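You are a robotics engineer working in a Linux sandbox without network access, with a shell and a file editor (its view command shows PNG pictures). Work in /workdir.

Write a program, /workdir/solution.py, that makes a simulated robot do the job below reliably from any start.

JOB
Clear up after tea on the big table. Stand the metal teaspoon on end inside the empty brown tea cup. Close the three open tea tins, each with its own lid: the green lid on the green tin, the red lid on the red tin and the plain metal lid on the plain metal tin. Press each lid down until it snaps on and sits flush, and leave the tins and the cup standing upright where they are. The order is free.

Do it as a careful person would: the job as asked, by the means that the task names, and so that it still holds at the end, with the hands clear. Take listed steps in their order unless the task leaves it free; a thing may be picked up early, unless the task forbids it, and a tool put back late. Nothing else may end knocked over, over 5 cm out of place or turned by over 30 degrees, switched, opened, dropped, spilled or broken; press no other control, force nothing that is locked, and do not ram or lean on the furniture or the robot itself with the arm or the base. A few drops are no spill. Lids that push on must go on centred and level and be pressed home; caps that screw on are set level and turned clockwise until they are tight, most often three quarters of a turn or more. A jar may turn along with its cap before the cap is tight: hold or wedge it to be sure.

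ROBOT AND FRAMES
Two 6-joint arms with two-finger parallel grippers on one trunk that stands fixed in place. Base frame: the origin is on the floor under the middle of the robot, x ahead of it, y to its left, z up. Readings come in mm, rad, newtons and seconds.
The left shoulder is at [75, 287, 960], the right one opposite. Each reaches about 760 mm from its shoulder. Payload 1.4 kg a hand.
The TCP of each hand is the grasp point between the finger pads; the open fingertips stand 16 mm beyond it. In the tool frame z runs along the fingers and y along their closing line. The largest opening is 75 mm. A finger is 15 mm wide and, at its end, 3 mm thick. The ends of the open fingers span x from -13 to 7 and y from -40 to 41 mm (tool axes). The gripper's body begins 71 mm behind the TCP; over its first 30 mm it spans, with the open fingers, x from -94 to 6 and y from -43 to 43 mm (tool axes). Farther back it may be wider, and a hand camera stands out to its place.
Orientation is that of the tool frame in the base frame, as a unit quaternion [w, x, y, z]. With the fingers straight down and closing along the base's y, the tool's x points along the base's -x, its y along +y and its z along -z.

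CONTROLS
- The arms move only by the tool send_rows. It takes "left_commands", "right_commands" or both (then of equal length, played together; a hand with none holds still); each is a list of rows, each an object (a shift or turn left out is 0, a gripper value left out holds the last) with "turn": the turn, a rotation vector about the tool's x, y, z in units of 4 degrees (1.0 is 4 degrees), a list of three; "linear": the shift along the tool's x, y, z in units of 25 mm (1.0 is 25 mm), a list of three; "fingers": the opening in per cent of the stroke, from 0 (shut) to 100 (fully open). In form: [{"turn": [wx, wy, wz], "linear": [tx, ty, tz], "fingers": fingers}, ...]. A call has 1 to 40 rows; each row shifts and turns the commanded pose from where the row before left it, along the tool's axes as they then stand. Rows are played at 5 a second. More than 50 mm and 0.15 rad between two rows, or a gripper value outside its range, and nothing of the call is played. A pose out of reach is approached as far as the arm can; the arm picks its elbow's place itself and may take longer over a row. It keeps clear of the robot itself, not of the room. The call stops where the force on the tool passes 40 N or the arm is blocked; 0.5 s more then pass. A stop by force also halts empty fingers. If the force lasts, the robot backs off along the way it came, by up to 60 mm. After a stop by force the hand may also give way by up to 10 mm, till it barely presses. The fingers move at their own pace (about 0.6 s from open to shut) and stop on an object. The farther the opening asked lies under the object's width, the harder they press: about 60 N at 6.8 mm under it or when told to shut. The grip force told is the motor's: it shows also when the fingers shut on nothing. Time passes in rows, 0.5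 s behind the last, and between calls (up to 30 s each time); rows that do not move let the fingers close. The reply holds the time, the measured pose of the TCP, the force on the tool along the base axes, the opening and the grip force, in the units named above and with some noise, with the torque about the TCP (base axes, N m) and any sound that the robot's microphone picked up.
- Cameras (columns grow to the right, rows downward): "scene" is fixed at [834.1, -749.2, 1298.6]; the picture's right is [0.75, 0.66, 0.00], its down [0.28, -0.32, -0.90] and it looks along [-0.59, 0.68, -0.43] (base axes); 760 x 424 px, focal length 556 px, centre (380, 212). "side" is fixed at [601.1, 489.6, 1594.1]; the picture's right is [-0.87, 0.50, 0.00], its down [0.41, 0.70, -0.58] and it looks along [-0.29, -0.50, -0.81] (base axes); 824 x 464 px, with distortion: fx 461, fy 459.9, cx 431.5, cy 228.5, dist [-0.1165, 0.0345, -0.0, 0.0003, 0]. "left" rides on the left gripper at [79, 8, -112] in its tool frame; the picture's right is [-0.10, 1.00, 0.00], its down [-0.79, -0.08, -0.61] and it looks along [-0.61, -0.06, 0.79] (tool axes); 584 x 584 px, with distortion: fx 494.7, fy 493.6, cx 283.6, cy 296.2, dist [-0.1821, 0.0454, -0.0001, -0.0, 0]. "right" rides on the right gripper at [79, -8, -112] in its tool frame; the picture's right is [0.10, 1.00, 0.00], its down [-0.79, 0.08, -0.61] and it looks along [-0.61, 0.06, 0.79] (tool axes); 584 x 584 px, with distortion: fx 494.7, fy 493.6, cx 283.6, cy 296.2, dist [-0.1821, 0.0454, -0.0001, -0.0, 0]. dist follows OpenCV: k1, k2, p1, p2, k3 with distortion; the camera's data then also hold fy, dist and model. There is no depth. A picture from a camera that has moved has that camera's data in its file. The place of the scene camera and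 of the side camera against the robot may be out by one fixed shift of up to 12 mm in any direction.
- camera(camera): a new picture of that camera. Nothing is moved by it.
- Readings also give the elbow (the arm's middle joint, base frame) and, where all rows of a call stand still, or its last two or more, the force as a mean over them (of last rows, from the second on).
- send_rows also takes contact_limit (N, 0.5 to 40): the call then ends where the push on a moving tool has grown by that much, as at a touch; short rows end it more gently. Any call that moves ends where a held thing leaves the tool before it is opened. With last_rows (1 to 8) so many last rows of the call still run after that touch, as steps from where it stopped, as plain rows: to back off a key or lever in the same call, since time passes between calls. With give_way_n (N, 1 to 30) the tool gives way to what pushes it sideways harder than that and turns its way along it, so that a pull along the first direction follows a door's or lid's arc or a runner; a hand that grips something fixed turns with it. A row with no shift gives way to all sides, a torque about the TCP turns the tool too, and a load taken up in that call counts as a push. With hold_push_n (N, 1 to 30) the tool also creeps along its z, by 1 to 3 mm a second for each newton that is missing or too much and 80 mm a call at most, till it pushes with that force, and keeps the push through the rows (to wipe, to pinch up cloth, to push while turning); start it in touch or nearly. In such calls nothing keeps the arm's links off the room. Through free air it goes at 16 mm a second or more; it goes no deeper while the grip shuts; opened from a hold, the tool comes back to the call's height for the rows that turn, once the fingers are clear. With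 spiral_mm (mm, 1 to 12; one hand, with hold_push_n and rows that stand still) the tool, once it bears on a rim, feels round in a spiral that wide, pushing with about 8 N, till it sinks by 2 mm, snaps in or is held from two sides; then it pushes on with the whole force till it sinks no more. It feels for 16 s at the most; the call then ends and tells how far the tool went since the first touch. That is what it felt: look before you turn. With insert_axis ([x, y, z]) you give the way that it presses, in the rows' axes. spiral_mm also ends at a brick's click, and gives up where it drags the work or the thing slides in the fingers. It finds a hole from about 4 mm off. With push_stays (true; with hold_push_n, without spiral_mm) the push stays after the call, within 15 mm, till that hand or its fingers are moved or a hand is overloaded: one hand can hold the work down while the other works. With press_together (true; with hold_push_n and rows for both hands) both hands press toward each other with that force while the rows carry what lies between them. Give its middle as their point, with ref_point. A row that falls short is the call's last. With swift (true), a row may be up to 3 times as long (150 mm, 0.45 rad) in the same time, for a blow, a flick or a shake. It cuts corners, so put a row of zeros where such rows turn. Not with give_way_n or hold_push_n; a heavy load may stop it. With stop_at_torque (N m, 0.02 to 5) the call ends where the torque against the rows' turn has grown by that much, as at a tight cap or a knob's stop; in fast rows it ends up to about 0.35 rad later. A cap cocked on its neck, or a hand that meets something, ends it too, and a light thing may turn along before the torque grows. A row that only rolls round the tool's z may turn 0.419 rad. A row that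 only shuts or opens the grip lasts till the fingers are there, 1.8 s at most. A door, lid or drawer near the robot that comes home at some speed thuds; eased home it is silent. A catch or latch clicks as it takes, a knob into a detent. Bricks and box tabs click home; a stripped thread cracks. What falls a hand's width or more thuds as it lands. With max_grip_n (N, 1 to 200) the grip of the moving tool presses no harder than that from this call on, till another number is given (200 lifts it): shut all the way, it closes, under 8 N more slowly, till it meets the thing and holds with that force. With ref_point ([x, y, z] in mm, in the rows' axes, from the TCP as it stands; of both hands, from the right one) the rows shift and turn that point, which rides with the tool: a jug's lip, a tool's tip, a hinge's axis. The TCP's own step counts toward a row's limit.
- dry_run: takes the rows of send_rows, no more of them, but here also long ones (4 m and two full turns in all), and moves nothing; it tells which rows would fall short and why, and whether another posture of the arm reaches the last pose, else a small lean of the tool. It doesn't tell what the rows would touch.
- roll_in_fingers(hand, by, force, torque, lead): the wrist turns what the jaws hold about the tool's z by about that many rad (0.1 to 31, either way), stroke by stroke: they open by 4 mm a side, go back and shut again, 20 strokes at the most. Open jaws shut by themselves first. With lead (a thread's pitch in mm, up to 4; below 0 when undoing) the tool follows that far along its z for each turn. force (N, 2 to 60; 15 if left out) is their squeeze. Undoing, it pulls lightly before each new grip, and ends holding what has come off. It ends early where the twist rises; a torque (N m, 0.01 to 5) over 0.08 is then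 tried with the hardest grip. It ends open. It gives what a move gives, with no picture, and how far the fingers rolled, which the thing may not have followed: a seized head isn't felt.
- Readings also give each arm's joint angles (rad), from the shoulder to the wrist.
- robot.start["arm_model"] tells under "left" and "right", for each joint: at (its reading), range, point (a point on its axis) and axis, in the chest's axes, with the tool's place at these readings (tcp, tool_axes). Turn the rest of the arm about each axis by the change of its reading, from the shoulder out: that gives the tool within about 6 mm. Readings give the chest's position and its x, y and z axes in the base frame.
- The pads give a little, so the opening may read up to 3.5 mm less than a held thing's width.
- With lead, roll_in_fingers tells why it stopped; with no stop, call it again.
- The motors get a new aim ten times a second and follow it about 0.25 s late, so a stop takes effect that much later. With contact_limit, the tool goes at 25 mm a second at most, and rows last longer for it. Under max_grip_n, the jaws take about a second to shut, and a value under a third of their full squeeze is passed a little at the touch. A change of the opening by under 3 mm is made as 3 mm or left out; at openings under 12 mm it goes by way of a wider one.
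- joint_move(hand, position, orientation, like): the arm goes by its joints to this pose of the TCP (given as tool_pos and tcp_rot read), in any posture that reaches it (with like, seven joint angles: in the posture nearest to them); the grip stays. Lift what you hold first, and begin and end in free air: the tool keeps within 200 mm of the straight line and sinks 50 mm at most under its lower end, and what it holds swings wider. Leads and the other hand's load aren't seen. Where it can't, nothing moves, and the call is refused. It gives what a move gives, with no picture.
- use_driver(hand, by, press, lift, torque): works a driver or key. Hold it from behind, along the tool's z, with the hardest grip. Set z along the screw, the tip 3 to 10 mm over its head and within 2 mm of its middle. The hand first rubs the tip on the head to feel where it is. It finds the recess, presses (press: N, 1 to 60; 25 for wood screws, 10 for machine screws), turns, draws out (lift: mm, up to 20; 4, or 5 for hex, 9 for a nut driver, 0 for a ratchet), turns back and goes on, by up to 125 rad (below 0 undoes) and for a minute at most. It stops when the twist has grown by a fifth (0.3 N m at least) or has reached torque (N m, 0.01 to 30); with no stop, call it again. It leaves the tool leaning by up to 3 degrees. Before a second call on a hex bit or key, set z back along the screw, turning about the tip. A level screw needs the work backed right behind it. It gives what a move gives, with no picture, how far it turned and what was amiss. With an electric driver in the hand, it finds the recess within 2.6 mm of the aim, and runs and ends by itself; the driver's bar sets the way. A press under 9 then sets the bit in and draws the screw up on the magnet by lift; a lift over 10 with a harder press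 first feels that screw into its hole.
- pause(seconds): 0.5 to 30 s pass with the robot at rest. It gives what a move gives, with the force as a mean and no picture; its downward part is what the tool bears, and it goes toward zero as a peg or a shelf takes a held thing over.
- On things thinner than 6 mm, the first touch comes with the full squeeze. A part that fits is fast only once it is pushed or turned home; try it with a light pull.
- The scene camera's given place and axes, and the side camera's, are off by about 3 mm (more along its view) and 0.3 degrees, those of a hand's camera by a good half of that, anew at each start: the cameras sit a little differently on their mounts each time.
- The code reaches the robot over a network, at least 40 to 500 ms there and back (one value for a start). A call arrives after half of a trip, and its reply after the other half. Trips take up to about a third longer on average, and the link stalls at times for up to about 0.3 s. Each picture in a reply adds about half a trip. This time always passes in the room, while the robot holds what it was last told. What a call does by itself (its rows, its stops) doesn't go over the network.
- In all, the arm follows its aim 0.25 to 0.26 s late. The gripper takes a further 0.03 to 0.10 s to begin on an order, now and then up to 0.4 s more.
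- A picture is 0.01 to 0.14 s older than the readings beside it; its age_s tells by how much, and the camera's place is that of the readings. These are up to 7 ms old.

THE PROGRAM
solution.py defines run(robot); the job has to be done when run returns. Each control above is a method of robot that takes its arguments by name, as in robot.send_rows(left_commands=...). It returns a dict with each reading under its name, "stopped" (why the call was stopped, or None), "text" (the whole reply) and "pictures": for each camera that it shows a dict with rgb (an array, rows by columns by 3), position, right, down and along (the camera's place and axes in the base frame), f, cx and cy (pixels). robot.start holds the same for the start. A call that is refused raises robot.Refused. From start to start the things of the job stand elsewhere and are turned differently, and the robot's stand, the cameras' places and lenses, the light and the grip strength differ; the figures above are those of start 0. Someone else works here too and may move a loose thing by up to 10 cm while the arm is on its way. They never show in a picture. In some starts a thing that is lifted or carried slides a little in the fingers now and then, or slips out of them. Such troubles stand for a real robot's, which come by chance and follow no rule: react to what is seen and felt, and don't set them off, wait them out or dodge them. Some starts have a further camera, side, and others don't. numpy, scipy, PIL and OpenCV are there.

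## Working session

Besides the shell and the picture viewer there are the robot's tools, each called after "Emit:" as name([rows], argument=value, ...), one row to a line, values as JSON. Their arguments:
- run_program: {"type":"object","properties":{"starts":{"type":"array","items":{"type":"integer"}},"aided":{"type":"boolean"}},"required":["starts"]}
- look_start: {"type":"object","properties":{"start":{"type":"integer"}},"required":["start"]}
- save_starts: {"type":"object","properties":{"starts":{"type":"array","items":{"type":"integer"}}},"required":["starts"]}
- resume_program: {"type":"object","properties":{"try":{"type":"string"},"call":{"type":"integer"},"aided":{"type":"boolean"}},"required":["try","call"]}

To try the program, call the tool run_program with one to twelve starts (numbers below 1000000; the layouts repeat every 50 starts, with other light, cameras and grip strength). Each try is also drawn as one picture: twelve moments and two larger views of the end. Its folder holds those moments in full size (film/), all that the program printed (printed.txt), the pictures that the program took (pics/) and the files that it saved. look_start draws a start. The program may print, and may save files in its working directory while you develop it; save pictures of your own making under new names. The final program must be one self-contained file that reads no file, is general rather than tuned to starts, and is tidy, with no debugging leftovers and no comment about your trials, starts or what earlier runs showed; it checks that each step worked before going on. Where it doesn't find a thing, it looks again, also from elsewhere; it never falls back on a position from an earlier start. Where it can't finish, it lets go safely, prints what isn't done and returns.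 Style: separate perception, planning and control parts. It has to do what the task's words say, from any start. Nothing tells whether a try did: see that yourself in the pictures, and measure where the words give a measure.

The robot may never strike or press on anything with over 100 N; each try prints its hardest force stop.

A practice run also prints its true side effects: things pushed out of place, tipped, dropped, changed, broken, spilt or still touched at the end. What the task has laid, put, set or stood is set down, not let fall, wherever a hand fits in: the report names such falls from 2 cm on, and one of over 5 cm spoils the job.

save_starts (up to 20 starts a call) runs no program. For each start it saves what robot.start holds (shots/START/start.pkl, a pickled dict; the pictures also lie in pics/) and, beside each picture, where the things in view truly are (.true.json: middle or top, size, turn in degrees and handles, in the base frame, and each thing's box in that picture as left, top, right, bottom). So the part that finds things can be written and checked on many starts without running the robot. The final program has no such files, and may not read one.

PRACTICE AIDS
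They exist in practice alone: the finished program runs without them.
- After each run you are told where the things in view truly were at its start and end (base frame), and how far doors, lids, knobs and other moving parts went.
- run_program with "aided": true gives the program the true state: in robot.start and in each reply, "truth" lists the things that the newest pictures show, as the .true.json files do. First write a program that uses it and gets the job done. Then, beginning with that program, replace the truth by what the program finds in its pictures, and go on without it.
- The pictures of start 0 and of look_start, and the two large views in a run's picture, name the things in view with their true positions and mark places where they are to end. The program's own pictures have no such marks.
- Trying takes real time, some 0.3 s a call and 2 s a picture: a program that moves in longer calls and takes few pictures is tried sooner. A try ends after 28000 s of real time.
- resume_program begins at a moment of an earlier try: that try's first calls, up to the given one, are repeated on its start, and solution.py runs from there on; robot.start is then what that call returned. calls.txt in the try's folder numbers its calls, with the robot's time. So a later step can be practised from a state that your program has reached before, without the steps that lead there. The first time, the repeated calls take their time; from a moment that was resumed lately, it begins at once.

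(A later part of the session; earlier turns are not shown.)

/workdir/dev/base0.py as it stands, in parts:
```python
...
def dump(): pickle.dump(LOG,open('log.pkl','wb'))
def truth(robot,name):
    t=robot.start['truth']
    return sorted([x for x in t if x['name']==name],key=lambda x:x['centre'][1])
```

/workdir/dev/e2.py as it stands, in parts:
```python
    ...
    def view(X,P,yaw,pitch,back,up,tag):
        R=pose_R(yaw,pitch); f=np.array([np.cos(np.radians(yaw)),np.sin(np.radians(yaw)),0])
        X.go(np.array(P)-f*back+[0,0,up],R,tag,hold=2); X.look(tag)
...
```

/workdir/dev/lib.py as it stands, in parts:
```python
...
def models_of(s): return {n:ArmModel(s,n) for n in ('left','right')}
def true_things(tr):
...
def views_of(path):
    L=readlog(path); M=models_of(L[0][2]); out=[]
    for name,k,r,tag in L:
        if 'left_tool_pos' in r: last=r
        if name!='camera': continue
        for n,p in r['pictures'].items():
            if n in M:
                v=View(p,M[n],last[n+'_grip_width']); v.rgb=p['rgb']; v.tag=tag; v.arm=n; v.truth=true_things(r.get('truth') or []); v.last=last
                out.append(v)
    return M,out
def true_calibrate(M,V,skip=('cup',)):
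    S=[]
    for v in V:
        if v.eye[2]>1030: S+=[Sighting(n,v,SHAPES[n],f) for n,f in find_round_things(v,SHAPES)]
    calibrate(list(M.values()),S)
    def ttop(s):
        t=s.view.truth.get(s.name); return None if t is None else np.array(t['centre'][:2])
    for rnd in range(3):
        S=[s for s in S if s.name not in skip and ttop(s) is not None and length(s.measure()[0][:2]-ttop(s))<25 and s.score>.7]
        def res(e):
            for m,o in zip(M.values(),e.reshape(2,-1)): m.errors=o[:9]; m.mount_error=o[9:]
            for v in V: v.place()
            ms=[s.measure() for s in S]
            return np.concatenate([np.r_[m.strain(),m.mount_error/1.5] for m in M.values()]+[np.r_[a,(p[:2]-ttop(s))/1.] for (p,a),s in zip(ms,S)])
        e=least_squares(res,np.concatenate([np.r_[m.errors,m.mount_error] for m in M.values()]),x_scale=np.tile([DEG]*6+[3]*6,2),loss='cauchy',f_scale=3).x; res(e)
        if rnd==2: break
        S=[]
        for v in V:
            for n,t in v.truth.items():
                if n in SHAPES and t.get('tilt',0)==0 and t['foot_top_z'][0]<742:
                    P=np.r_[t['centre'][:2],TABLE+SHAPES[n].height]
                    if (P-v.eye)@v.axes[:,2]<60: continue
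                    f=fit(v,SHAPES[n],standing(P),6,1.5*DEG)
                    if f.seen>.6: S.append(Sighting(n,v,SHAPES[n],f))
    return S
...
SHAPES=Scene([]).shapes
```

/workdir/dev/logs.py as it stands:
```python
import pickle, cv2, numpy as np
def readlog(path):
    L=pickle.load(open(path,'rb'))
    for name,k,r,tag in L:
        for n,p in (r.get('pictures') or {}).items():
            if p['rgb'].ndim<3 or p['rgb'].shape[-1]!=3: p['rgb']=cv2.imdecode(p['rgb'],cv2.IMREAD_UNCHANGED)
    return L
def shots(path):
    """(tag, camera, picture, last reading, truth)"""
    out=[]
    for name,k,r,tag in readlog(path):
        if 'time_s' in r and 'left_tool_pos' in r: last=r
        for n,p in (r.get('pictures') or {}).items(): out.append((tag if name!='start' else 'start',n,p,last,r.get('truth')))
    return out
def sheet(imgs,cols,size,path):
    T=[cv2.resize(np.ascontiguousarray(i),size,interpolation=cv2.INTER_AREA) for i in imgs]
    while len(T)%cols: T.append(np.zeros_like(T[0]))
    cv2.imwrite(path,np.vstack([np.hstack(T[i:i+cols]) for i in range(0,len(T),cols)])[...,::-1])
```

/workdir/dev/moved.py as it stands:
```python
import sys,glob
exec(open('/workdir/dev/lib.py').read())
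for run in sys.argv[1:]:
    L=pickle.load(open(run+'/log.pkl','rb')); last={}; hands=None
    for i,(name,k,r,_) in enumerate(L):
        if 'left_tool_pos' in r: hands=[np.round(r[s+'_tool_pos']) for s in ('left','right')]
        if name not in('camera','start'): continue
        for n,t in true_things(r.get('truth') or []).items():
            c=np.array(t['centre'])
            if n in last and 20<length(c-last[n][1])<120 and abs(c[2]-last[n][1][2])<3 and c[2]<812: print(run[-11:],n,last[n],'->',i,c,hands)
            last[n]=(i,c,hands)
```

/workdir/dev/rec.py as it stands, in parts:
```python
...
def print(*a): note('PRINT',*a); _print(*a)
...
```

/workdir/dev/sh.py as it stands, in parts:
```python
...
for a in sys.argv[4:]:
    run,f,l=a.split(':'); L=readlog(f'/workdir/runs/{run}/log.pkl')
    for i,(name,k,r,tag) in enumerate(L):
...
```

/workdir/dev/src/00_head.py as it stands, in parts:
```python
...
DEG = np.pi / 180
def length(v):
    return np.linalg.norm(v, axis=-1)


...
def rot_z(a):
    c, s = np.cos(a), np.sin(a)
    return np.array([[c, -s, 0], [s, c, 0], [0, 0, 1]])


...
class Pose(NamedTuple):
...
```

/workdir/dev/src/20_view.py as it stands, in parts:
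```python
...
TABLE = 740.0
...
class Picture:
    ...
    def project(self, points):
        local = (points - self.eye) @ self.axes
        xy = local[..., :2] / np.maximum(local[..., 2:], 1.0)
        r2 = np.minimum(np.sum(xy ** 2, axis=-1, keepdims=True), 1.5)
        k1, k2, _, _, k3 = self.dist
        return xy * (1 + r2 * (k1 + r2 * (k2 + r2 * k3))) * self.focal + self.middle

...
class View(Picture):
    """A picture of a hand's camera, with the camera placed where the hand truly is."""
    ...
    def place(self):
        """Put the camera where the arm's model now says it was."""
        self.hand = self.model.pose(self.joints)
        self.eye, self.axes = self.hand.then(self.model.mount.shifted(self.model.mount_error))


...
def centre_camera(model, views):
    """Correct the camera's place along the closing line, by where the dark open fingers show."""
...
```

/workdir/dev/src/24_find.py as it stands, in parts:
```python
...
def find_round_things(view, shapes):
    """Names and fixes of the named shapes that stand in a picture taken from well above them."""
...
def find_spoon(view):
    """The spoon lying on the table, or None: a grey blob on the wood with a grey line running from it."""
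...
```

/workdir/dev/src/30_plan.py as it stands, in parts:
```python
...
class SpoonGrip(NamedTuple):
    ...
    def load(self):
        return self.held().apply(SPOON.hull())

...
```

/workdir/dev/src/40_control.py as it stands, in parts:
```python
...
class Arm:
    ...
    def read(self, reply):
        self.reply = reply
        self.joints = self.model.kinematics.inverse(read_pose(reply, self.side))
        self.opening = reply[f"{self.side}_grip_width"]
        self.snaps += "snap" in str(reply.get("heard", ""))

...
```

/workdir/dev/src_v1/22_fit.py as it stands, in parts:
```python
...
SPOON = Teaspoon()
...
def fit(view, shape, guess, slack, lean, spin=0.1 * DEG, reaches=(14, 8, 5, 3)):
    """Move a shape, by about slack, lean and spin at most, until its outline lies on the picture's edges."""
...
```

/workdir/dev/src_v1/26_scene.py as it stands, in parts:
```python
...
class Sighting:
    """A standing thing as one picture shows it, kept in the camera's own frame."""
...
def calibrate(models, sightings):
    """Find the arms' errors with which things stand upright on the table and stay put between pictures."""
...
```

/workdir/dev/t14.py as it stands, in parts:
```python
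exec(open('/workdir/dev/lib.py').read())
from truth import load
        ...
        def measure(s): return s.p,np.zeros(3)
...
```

Emit:
run_program(starts=[2,4,5,6,7,11], aided=true)

```text
start 2: the program ran to its end; ended at 281 s after 170 calls; force stops 0; side effects: none; picture: runs/013_start2/film.png
truly, at the start (base frame, mm): tea caddy middle [450.0, -358.0, 794.0], turned -83.0 degrees; tea caddy middle [498.0, -1.0, 794.0], turned -4.0 degrees; tea tin middle [492.0, -110.0, 805.0], turned 43.0 degrees; teaspoon middle [357.0, -44.0, 747.0], turned -63.0 degrees; brown tea cup middle [369.0, 215.0, 779.0], turned 172.0 degrees; tea caddy lid middle [350.0, -290.0, 754.0], turned 90.0 degrees; tea tin lid middle [340.0, -170.0, 754.0], turned 90.0 degrees; tea caddy lid middle [350.0, 90.0, 754.0], turned 90.0 degrees; takoyaki griddle switch middle [561.0, -390.0, 770.0], turned to -0.0 degrees (shut 0.0, open 20.0); green tea cup middle [600.0, -110.0, 779.0], turned 90.0 degrees; takoyaki griddle middle [650.0, -320.0, 775.0], turned -90.0 degrees; coffee mill crank middle [640.0, 202.0, 907.0], turned to -0.0 degrees (shut 0.0, open 360.0); sesame mortar middle [630.0, 40.0, 772.0], turned 90.0 degrees; pestle middle [630.0, 146.0, 753.0], turned 91.0 degrees
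truly, at the end (base frame, mm): tea caddy middle [448.0, -357.0, 794.0], turned -94.0 degrees; tea caddy middle [494.0, -2.0, 794.0], turned 4.0 degrees; tea tin middle [492.0, -110.0, 805.0], turned 43.0 degrees; teaspoon middle [376.0, 241.0, 811.0], turned -105.0 degrees; brown tea cup middle [369.0, 215.0, 779.0], turned 172.0 degrees; tea caddy lid middle [448.0, -357.0, 839.0], turned 47.0 degrees; kitchen timer middle [400.0, 785.0, 915.0], turned -180.0 degrees; pickle press screw middle [630.0, 521.0, 980.0], turned to 0.0 degrees (shut 0.0, open 2160.0); kitchen timer start key middle [366.0, 809.0, 930.0], slid to -0.0 (shut 0.0, open 3.0); takoyaki griddle switch middle [561.0, -390.0, 770.0], turned to -0.0 degrees (shut 0.0, open 20.0); pickle press middle [630.0, 530.0, 848.0], turned -90.0 degrees; tea tin lid middle [492.0, -110.0, 861.0], turned 79.0 degrees
truly, parts that move: takoyaki griddle switch turns from 0 (shut) to 20 (open) degrees: -0 at the start, -0 to -0 on the way, -0 at the end; coffee mill crank turns from 0 (shut) to 360 (open) degrees: -0 at the start, -0 to -0 on the way, -0 at the end; pickle press screw turns from 0 (shut) to 2160 (open) degrees: 0 at the start, 0 to 0 on the way, 0 at the end; coffee mill drawer slides from 0 (shut) to 70 (open) mm: -0 at the start, -0 to -0 on the way, -0 at the end; pickle press plate slides from 0 (shut) to 25 (open) mm: -0 at the start, -0 to -0 on the way, -0 at the end; kitchen timer start key slides from 0 (shut) to 3 (open) mm: -0 at the start, -0 to -0 on the way, -0 at the end; pickle press spindle slides from 0 (shut) to 121 (open) mm: 0 at the start, 0 to 0 on the way, 0 at the end; portable gas stove cartridge lever slides from 0 (shut) to 30 (open) mm: 0 at the start, 0 to 0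 on the way, 0 at the end
all done

start 4: the program ran to its end; ended at 264 s after 161 calls; force stops 0; side effects: none; picture: runs/013_start4/film.png
truly, at the start (base frame, mm): tea caddy middle [534.0, -262.0, 794.0], turned -162.0 degrees; tea caddy middle [518.0, 164.0, 794.0], turned -4.0 degrees; tea tin middle [537.0, -131.0, 805.0], turned -157.0 degrees; teaspoon middle [486.0, -49.0, 747.0], turned -6.0 degrees; brown tea cup middle [526.0, 316.0, 779.0], turned -161.0 degrees; tea caddy lid middle [400.0, 140.0, 754.0], turned 90.0 degrees; tea tin lid middle [390.0, -120.0, 754.0], turned 90.0 degrees; tea caddy lid middle [400.0, -240.0, 754.0], turned 90.0 degrees
truly, at the end (base frame, mm): tea caddy middle [533.0, -259.0, 794.0], turned -169.0 degrees; tea caddy middle [517.0, 166.0, 794.0], turned -1.0 degrees; tea tin middle [537.0, -132.0, 805.0], turned -158.0 degrees; teaspoon middle [529.0, 290.0, 810.0], turned 104.0 degrees; brown tea cup middle [526.0, 316.0, 779.0], turned -161.0 degrees; tea caddy lid middle [533.0, -259.0, 839.0], turned 85.0 degrees; tea caddy lid middle [517.0, 166.0, 839.0], turned 99.0 degrees; takoyaki griddle switch middle [611.0, -340.0, 770.0], turned to -0.0 degrees (shut 0.0, open 20.0); tea tin lid middle [537.0, -132.0, 861.0], turned 80.0 degrees
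truly, parts that move: coffee mill crank turns from 0 (shut) to 360 (open) degrees: -0 at the start, -0 to -0 on the way, -0 at the end; coffee mill drawer slides from 0 (shut) to 70 (open) mm: -0 at the start, -0 to -0 on the way, -0 at the end; pickle press screw turns from 0 (shut) to 2160 (open) degrees: 0 at the start, 0 to 0 on the way, 0 at the end; pickle press plate slides from 0 (shut) to 25 (open) mm: -0 at the start, -0 to -0 on the way, -0 at the end; takoyaki griddle switch turns from 0 (shut) to 20 (open) degrees: -0 at the start, -0 to -0 on the way, -0 at the end; portable gas stove cartridge lever slides from 0 (shut) to 30 (open) mm: 0 at the start, 0 to 0 on the way, 0 at the end
all done

start 5: the program ran to its end; ended at 268 s after 155 calls; force stops 0; side effects: none; picture: runs/013_start5/film.png
truly, at the start (base frame, mm): tea caddy middle [465.0, -278.0, 794.0], turned -155.0 degrees; tea caddy middle [479.0, 66.0, 794.0], turned 19.0 degrees; tea tin middle [439.0, -88.0, 805.0], turned 21.0 degrees; teaspoon middle [321.0, -32.0, 747.0], turned -116.0 degrees; brown tea cup middle [480.0, 282.0, 779.0], turned 71.0 degrees; tea caddy lid middle [350.0, 90.0, 754.0], turned 90.0 degrees; tea caddy lid middle [350.0, -290.0, 754.0], turned 90.0 degrees; tea tin lid middle [340.0, -170.0, 754.0], turned 90.0 degrees; coffee mill crank middle [640.0, 203.0, 907.0], turned to -0.0 degrees (shut 0.0, open 360.0); takoyaki griddle switch middle [561.0, -390.0, 770.0], turned to -0.0 degrees (shut 0.0, open 20.0); sesame mortar middle [630.0, 40.0, 772.0], turned 90.0 degrees; pestle middle [630.0, 146.0, 753.0], turned 91.0 degrees
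truly, at the end (base frame, mm): tea caddy middle [460.0, -275.0, 794.0], turned -169.0 degrees; tea caddy middle [477.0, 69.0, 794.0], turned 18.0 degrees; tea tin middle [438.0, -87.0, 805.0], turned 18.0 degrees; teaspoon middle [486.0, 309.0, 812.0], turned -105.0 degrees; brown tea cup middle [480.0, 282.0, 779.0], turned 71.0 degrees; tea caddy lid middle [460.0, -275.0, 839.0], turned 61.0 degrees; kitchen timer middle [400.0, 785.0, 915.0], turned -180.0 degrees; pickle press screw middle [630.0, 521.0, 980.0], turned to 0.0 degrees (shut 0.0, open 2160.0); pickle press spindle middle [630.0, 530.0, 947.0], slid to 0.0 (shut 0.0, open 121.0); kitchen timer start key middle [366.0, 809.0, 930.0], slid to -0.0 (shut 0.0, open 3.0); takoyaki griddle switch middle [561.0, -390.0, 770.0], turned to -0.0 degrees (shut 0.0, open 20.0); kitchen timer seconds key middle [400.0, 809.0, 930.0], slid to -0.0 (shut 0.0, open 3.0); pickle press plate middle [630.0, 530.0, 875.0], slid to -0.0 (shut 0.0, open 25.0); kitchen timer minute key middle [434.0, 809.0, 930.0], slid to -0.0 (shut 0.0, open 3.0); tea tin lid middle [438.0, -87.0, 861.0], turned 83.0 degrees; pickle press middle [630.0, 530.0, 848.0], turned -90.0 degrees
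truly, parts that move: coffee mill crank turns from 0 (shut) to 360 (open) degrees: -0 at the start, -0 to -0 on the way, -0 at the end; takoyaki griddle switch turns from 0 (shut) to 20 (open) degrees: -0 at the start, -0 to -0 on the way, -0 at the end; coffee mill drawer slides from 0 (shut) to 70 (open) mm: -0 at the start, -0 to -0 on the way, -0 at the end; pickle press screw turns from 0 (shut) to 2160 (open) degrees: 0 at the start, 0 to 0 on the way, 0 at the end; pickle press spindle slides from 0 (shut) to 121 (open) mm: 0 at the start, 0 to 0 on the way, 0 at the end; pickle press plate slides from 0 (shut) to 25 (open) mm: -0 at the start, -0 to -0 on the way, -0 at the end; kitchen timer start key slides from 0 (shut) to 3 (open) mm: -0 at the start, -0 to -0 on the way, -0 at the end; kitchen timer seconds key slides from 0 (shut) to 3 (open) mm: -0 at the start, -0 to -0 on the way, -0 at the end
all done

start 6: the program ran to its end; ended at 284 s after 175 calls; force stops 0; side effects: none; picture: runs/013_start6/film.png
truly, at the start (base frame, mm): tea caddy middle [542.0, -231.0, 794.0], turned 75.0 degrees; tea caddy middle [523.0, 117.0, 794.0], turned 62.0 degrees; tea tin middle [546.0, -30.0, 805.0], turned -82.0 degrees; teaspoon middle [353.0, 4.0, 747.0], turned -74.0 degrees; brown tea cup middle [463.0, 242.0, 779.0], turned -130.0 degrees; tea caddy lid middle [400.0, 140.0, 754.0], turned 90.0 degrees; tea tin lid middle [390.0, -120.0, 754.0], turned 90.0 degrees; tea caddy lid middle [400.0, -240.0, 754.0], turned 90.0 degrees; takoyaki griddle switch middle [611.0, -340.0, 770.0], turned to -0.0 degrees (shut 0.0, open 20.0)
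truly, at the end (base frame, mm): tea caddy middle [543.0, -232.0, 794.0], turned 82.0 degrees; tea caddy middle [523.0, 121.0, 794.0], turned 50.0 degrees; tea tin middle [546.0, -30.0, 805.0], turned -82.0 degrees; teaspoon middle [464.0, 214.0, 813.0], turned 90.0 degrees; brown tea cup middle [463.0, 242.0, 779.0], turned -130.0 degrees; tea caddy lid middle [543.0, -232.0, 839.0], turned 88.0 degrees; takoyaki griddle switch middle [611.0, -340.0, 770.0], turned to -0.0 degrees (shut 0.0, open 20.0); kitchen timer middle [450.0, 835.0, 915.0], turned -180.0 degrees; pickle press screw middle [680.0, 571.0, 980.0], turned to 0.0 degrees (shut 0.0, open 2160.0); pickle press spindle middle [680.0, 580.0, 947.0], slid to 0.0 (shut 0.0, open 121.0); kitchen timer start key middle [416.0, 859.0, 930.0], slid to -0.0 (shut 0.0, open 3.0); tea caddy lid middle [523.0, 121.0, 839.0], turned 96.0 degrees
truly, parts that move: takoyaki griddle switch turns from 0 (shut) to 20 (open) degrees: -0 at the start, -0 to -0 on the way, -0 at the end; coffee mill crank turns from 0 (shut) to 360 (open) degrees: -0 at the start, -0 to -0 on the way, -0 at the end; coffee mill drawer slides from 0 (shut) to 70 (open) mm: -0 at the start, -0 to -0 on the way, -0 at the end; pickle press screw turns from 0 (shut) to 2160 (open) degrees: 0 at the start, 0 to 0 on the way, 0 at the end; pickle press spindle slides from 0 (shut) to 121 (open) mm: 0 at the start, 0 to 0 on the way, 0 at the end; pickle press plate slides from 0 (shut) to 25 (open) mm: -0 at the start, -0 to -0 on the way, -0 at the end; kitchen timer start key slides from 0 (shut) to 3 (open) mm: -0 at the start, -0 to -0 on the way, -0 at the end
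spoon: the spoon is not where it was
all done

start 7: the program ran to its end; ended at 356 s after 195 calls; force stops 0; side effects: none; picture: runs/013_start7/film.png
truly, at the start (base frame, mm): tea caddy middle [530.0, -171.0, 794.0], turned 139.0 degrees; tea caddy middle [492.0, 238.0, 794.0], turned -80.0 degrees; tea tin middle [552.0, -14.0, 805.0], turned 100.0 degrees; teaspoon middle [387.0, 96.0, 747.0], turned -159.0 degrees; brown tea cup middle [444.0, 352.0, 779.0], turned -123.0 degrees; tea caddy lid middle [400.0, 190.0, 754.0], turned 90.0 degrees; tea tin lid middle [390.0, -70.0, 754.0], turned 90.0 degrees; tea caddy lid middle [400.0, -190.0, 754.0], turned 90.0 degrees; takoyaki griddle switch middle [611.0, -290.0, 770.0], turned to -0.0 degrees (shut 0.0, open 20.0); coffee mill crank middle [690.0, 303.0, 907.0], turned to -0.0 degrees (shut 0.0, open 360.0); portable gas stove cartridge lever middle [606.0, -633.0, 785.0], slid to 0.0 (shut 0.0, open 30.0); green tea cup middle [650.0, -10.0, 779.0], turned 90.0 degrees
truly, at the end (base frame, mm): tea caddy middle [527.0, -170.0, 794.0], turned 126.0 degrees; tea caddy middle [491.0, 237.0, 794.0], turned -75.0 degrees; tea tin middle [557.0, -12.0, 805.0], turned 99.0 degrees; teaspoon middle [450.0, 332.0, 807.0], turned 98.0 degrees; brown tea cup middle [444.0, 352.0, 779.0], turned -123.0 degrees; tea caddy lid middle [491.0, 237.0, 839.0], turned 78.0 degrees; tea caddy lid middle [527.0, -170.0, 839.0], turned 87.0 degrees; portable gas stove cartridge lever middle [606.0, -633.0, 785.0], slid to 0.0 (shut 0.0, open 30.0); takoyaki griddle switch middle [611.0, -290.0, 770.0], turned to -0.0 degrees (shut 0.0, open 20.0)
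truly, parts that move: takoyaki griddle switch turns from 0 (shut) to 20 (open) degrees: -0 at the start, -0 to -0 on the way, -0 at the end; coffee mill crank turns from 0 (shut) to 360 (open) degrees: -0 at the start, -0 to -0 on the way, -0 at the end; portable gas stove cartridge lever slides from 0 (shut) to 30 (open) mm: 0 at the start, 0 to 0 on the way, 0 at the end; coffee mill drawer slides from 0 (shut) to 70 (open) mm: -0 at the start, -0 to -0 on the way, -0 at the end; pickle press screw turns from 0 (shut) to 2160 (open) degrees: 0 at the start, 0 to 0 on the way, 0 at the end; pickle press spindle slides from 0 (shut) to 121 (open) mm: 0 at the start, 0 to 0 on the way, 0 at the end; portable gas stove gas pointer turns from 0 (shut) to 60 (open) degrees: -0 at the start, -0 to -0 on the way, -0 at the end; toaster browning dial turns from 0 (shut) to 250 (open) degrees: 100 at the start, 100 to 100 on the way, 100 at the end
spoon: the spoon is not where it was
all done

start 11: the program ran to its end; ended at 592 s after 277 calls; force stops 0; side effects: none; picture: runs/013_start11/film.png
truly, at the start (base frame, mm): tea caddy middle [574.0, -349.0, 794.0], turned -127.0 degrees; tea caddy middle [579.0, 68.0, 794.0], turned -9.0 degrees; tea tin middle [557.0, -116.0, 805.0], turned -11.0 degrees; teaspoon middle [468.0, -30.0, 747.0], turned 179.0 degrees; brown tea cup middle [556.0, 189.0, 779.0], turned 86.0 degrees; tea caddy lid middle [450.0, 90.0, 754.0], turned 90.0 degrees; tea caddy lid middle [450.0, -290.0, 754.0], turned 90.0 degrees; tea tin lid middle [440.0, -170.0, 754.0], turned 90.0 degrees
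truly, at the end (base frame, mm): tea caddy middle [576.0, -346.0, 794.0], turned -139.0 degrees; tea caddy middle [578.0, 66.0, 794.0], turned 1.0 degrees; tea tin middle [554.0, -116.0, 805.0], turned -14.0 degrees; teaspoon middle [536.0, -33.0, 747.0], turned 179.0 degrees; brown tea cup middle [556.0, 189.0, 779.0], turned 86.0 degrees; tea caddy lid middle [576.0, -346.0, 839.0], turned 83.0 degrees
truly, parts that move: coffee mill crank turns from 0 (shut) to 360 (open) degrees: -0 at the start, -0 to -0 on the way, -0 at the end; coffee mill drawer slides from 0 (shut) to 70 (open) mm: -0 at the start, -0 to -0 on the way, -0 at the end; pickle press spindle slides from 0 (shut) to 121 (open) mm: 0 at the start, 0 to 0 on the way, 0 at the end; pickle press plate slides from 0 (shut) to 25 (open) mm: -0 at the start, -0 to -0 on the way, -0 at the end; takoyaki griddle switch turns from 0 (shut) to 20 (open) degrees: -0 at the start, -0 to -0 on the way, -0 at the end; portable gas stove cartridge lever slides from 0 (shut) to 30 (open) mm: 0 at the start, 0 to 0 on the way, 0 at the end; toaster browning dial turns from 0 (shut) to 250 (open) degrees: 100 at the start, 100 to 100 on the way, 100 at the end; kitchen timer start key slides from 0 (shut) to 3 (open) mm: -0 at the start, -0 to -0 on the way, -0 at the end
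spoon: the spoon is not where it was
spoon: the spoon is not where it was
spoon: no way to get at the spoon
spoon: no way to get at the spoon
spoon: no way to get at the spoon
spoon: no way to get at the spoon
not done: spoon
```

```bash
cd /workdir; python dev/moved.py runs/013*; for s in 2 4 5 6 7 11; do echo == $s; grep -E 'spoon|cup c|into|!! [^N]|LOST' runs/013_start$s/notes.txt | grep -v survey| cut -c1-200; done; grep -c survey runs/013*/notes.txt
```

```text
013_start11 spoon (201, array([468., -30., 747.]), [array([265., 440., 997.]), array([374., -66., 995.])]) -> 204 [536. -33. 747.] [array([265., 440., 997.]), array([483., -14., 803.])]
/013_start6 spoon (137, array([353.,   4., 747.]), [array([277.,  63., 985.]), array([ 258., -450.,  996.])]) -> 140 [406. -72. 747.] [array([339.,  42., 785.]), array([ 258., -450.,  997.])]
/013_start7 spoon (129, array([387.,  96., 747.]), [array([267., 443., 997.]), array([312.,  31., 992.])]) -> 132 [444.  11. 747.] [array([267., 443., 997.]), array([407., 118., 798.])]
== 2
[138] spot spoon [356.7 -42.4 740. ] 0 0
[138] plan spoon left 15.82 (SpoonGrip(facing=1, pitch=0.5585053606381855, along=-28.0), None)
[141]   spoon close [ 0.4 -1.8 -0.6] 0.74 1.00
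[149] spoon grip 6.20
[153] into cup 15.81 255.00 20.00
[157]   cup change 0.00
== 4
[136] spot spoon [487.5 -43.5 740. ] 0 0
[136] plan spoon left 10.92 (SpoonGrip(facing=1, pitch=0.5585053606381855, along=-42.0), None)
[139]   spoon close [ 2.9 -2.6 -0.4] 0.77 1.00
[143] spoon grip 7.60
[147] into cup 13.53 105.00 12.00
[150]   cup change 0.00
== 5
[126] spot spoon [316.2 -32.7 740.1] 0 0
[126] plan spoon left 14.74 (SpoonGrip(facing=1, pitch=0.2792526803190927, along=-42.0), None)
[129]   spoon close [ 0.6 -0.8 -0.1] 0.74 1.00
[136] spoon grip 7.50
[140] into cup 14.72 255.00 20.00
[144]   cup change 0.00
== 6
[137] spot spoon [350.1  -0.2 739.9] 0 0
[137] plan spoon left 15.54 (SpoonGrip(facing=1, pitch=0.2792526803190927, along=-42.0), None)
[140]   spoon close [-9.   2.   0.1] 0.08 1.00
[144] PRINT spoon: the spoon is not where it was
[146] spot spoon [404.5 -77.2 740. ] 0 0
[146] plan spoon left 15.54 (SpoonGrip(facing=1, pitch=0.2792526803190927, along=-42.0), None)
[149]   spoon close [ 0.  -2.5 -0. ] 0.72 1.00
[156] spoon grip 7.00
[160] into cup 15.56 90.00 20.00
[164]   cup change 0.00
== 7
[129] spot spoon [381.1  97.2 740.2] 0 0
[129] plan spoon right 12.47 (SpoonGrip(facing=-1, pitch=0.2792526803190927, along=-28.0), (array([381.1,  97.2, 740.2]), -90.00000000000001))
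[132]   spoon close [-4.7  5.8  0.1] 0.08 0.66
[136] PRINT spoon: the spoon is not where it was
[138] spot spoon [438.3  11.3 740.2] 0 0
[138] plan spoon right 7.03 (SpoonGrip(facing=-1, pitch=0.5585053606381855, along=-28.0), (array([438.3,  11.3, 740.2]), -90.00000000000001))
[141]   spoon close [ 4.4  0.5 -0.5] 0.59 0.74
[149] spoon grip 6.20
[166] spot spoon [426.7   9.8 740.1] 0 80
[166] plan spoon left 13.11 (SpoonGrip(facing=1, pitch=0.13962634015954636, along=-42.0), None)
[169]   spoon close [ 0.5 -2.2 -0.5] 0.55 1.00
[175] spoon grip 7.10
[179] into cup 14.69 105.00 26.00
[182]   cup change 0.00
== 11
[201] spot spoon [465.4 -29.6 740. ] 0 0
[201] plan spoon right -0.04 (SpoonGrip(facing=-1, pitch=0.5585053606381855, along=-28.0), (array([465.4, -29.6, 740. ]), -90.00000000000001))
[204]   spoon close [ 3.9 -0.8 -0.2] 0.30 0.75
[208] PRINT spoon: the spoon is not where it was
[218] PRINT spoon: the spoon is not where it was
[276] PRINT spoon: no way to get at the spoon
[276] PRINT spoon: no way to get at the spoon
[276] PRINT spoon: no way to get at the spoon
[276] PRINT spoon: no way to get at the spoon
[277] PRINT not done: spoon
runs/013_start11/notes.txt:6
runs/013_start2/notes.txt:1
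runs/013_start4/notes.txt:1
runs/013_start5/notes.txt:1
runs/013_start6/notes.txt:1
runs/013_start7/notes.txt:1
```

```bash
cd /workdir && cat >> dev/lib.py <<'E'
import os
def cached_views(run):
    """views of a run, self-calibrated, with truth shifted into the self-calibrated frame"""
    L=readlog(f'/workdir/runs/{run}/log.pkl'); M=models_of(L[0][2]); V=[]
    for i,(name,k,r,tag) in enumerate(L):
        if 'left_tool_pos' in r: last=r
        if name!='camera': continue
        for n,p in r['pictures'].items():
            if n in M:
                v=View(p,M[n],last[n+'_grip_width']); v.rgb=p['rgb']; v.arm=n; v.truth=true_things(r.get('truth') or []); v.last=last; v.i=i; v.run=run; v.opening=last[n+'_grip_width']
                V.append(v)
    c=f'/workdir/runs/{run}/cal.pkl'
    if not os.path.exists(c):
        for n in M: centre_camera(M[n],[v for v in V if v.arm==n and v.eye[2]>1030 and v.opening>74][:4])
        S=[Sighting(n,v,SHAPES[n],f) for v in V if v.eye[2]>1030 for n,f in find_round_things(v,SHAPES) if n in v.truth and length(f.pos[:2]-v.truth[n]['centre'][:2])<45 and v.truth[n]['foot_top_z'][0]<742 and not (n.endswith('tin') and v.truth.get(n.replace('tin','lid'),{'centre':[0,0,0]})['centre'][2]>800)]
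        calibrate(list(M.values()),S)
        sh=np.median([s.measure()[0][:2]-s.view.truth[s.name]['centre'][:2] for s in S],axis=0)
        pickle.dump(({n:(m.errors,m.mount_error) for n,m in M.items()},sh),open(c,'wb'))
    E,sh=pickle.load(open(c,'rb'))
    for n,m in M.items(): m.errors,m.mount_error=E[n]
    for v in V: v.place(); v.shift=np.r_[sh,0]
    return V
def true_spoon(v):
    t=v.truth.get('spoon')
    if t and t['foot_top_z'][1]<756: return Pose(np.r_[t['centre'][:2],TABLE]+v.shift,rot_z(t['yaw']*DEG))
E
cat > dev/t20.py <<'E'
exec(open('/workdir/dev/lib.py').read())
runs=sys.argv[1:]; bad=[]; n=ok=0
for run in runs:
    for v in cached_views(os.path.basename(run)):
        if v.eye[2]<1030 or v.opening<20: continue
        T=true_spoon(v); f=find_spoon(v)
        good=f is not None and T is not None and length(f.pos-T.pos)<15 and f.axes[:,0]@T.axes[:,0]>.98
        if f is not None and not good: print('FALSE',v.run,v.i,f.pos,f.score,T and T.pos)
        if T is None: continue
        g=fit(v,SPOON,T,(5.,5.,1.),.5*DEG,3*DEG,(8,5,3,3))
        if g.seen<.8: continue
        n+=1; ok+=good
        if not good:
            px=v.project(T.pos).astype(int); im=cv2.copyMakeBorder(v.rgb,130,130,130,130,0)[px[1]:px[1]+260,px[0]:px[0]+260].copy()
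            cv2.putText(im,f'{v.run[-7:]} {v.i} {g.score:.2f}',(2,20),0,.65,(0,255,255),2); bad.append(im)
print(ok,n,len(bad))
if bad: sheet(bad[::max(1,len(bad)//24)][:30],6,(200,200),'/tmp/s3.png')
E
time python dev/t20.py runs/010* runs/011* runs/013*
```

```text
FALSE 010_start0 22 [ 733.72 -198.43  740.05] 0.6076872084357005 [440.71 -40.54 740.  ]
FALSE 013_start4 19 [ 673.38 -272.4   740.05] 0.6254306951813663 [489.4  -44.94 740.  ]
FALSE 013_start7 138 [438.1    9.81 740.25] 0.751295623569355 None
FALSE 013_start7 166 [427.15   9.12 740.07] 0.6174287117279375 None
64 87 23
real	2m41.004s
user	2m40.963s
sys	0m2.634s
```

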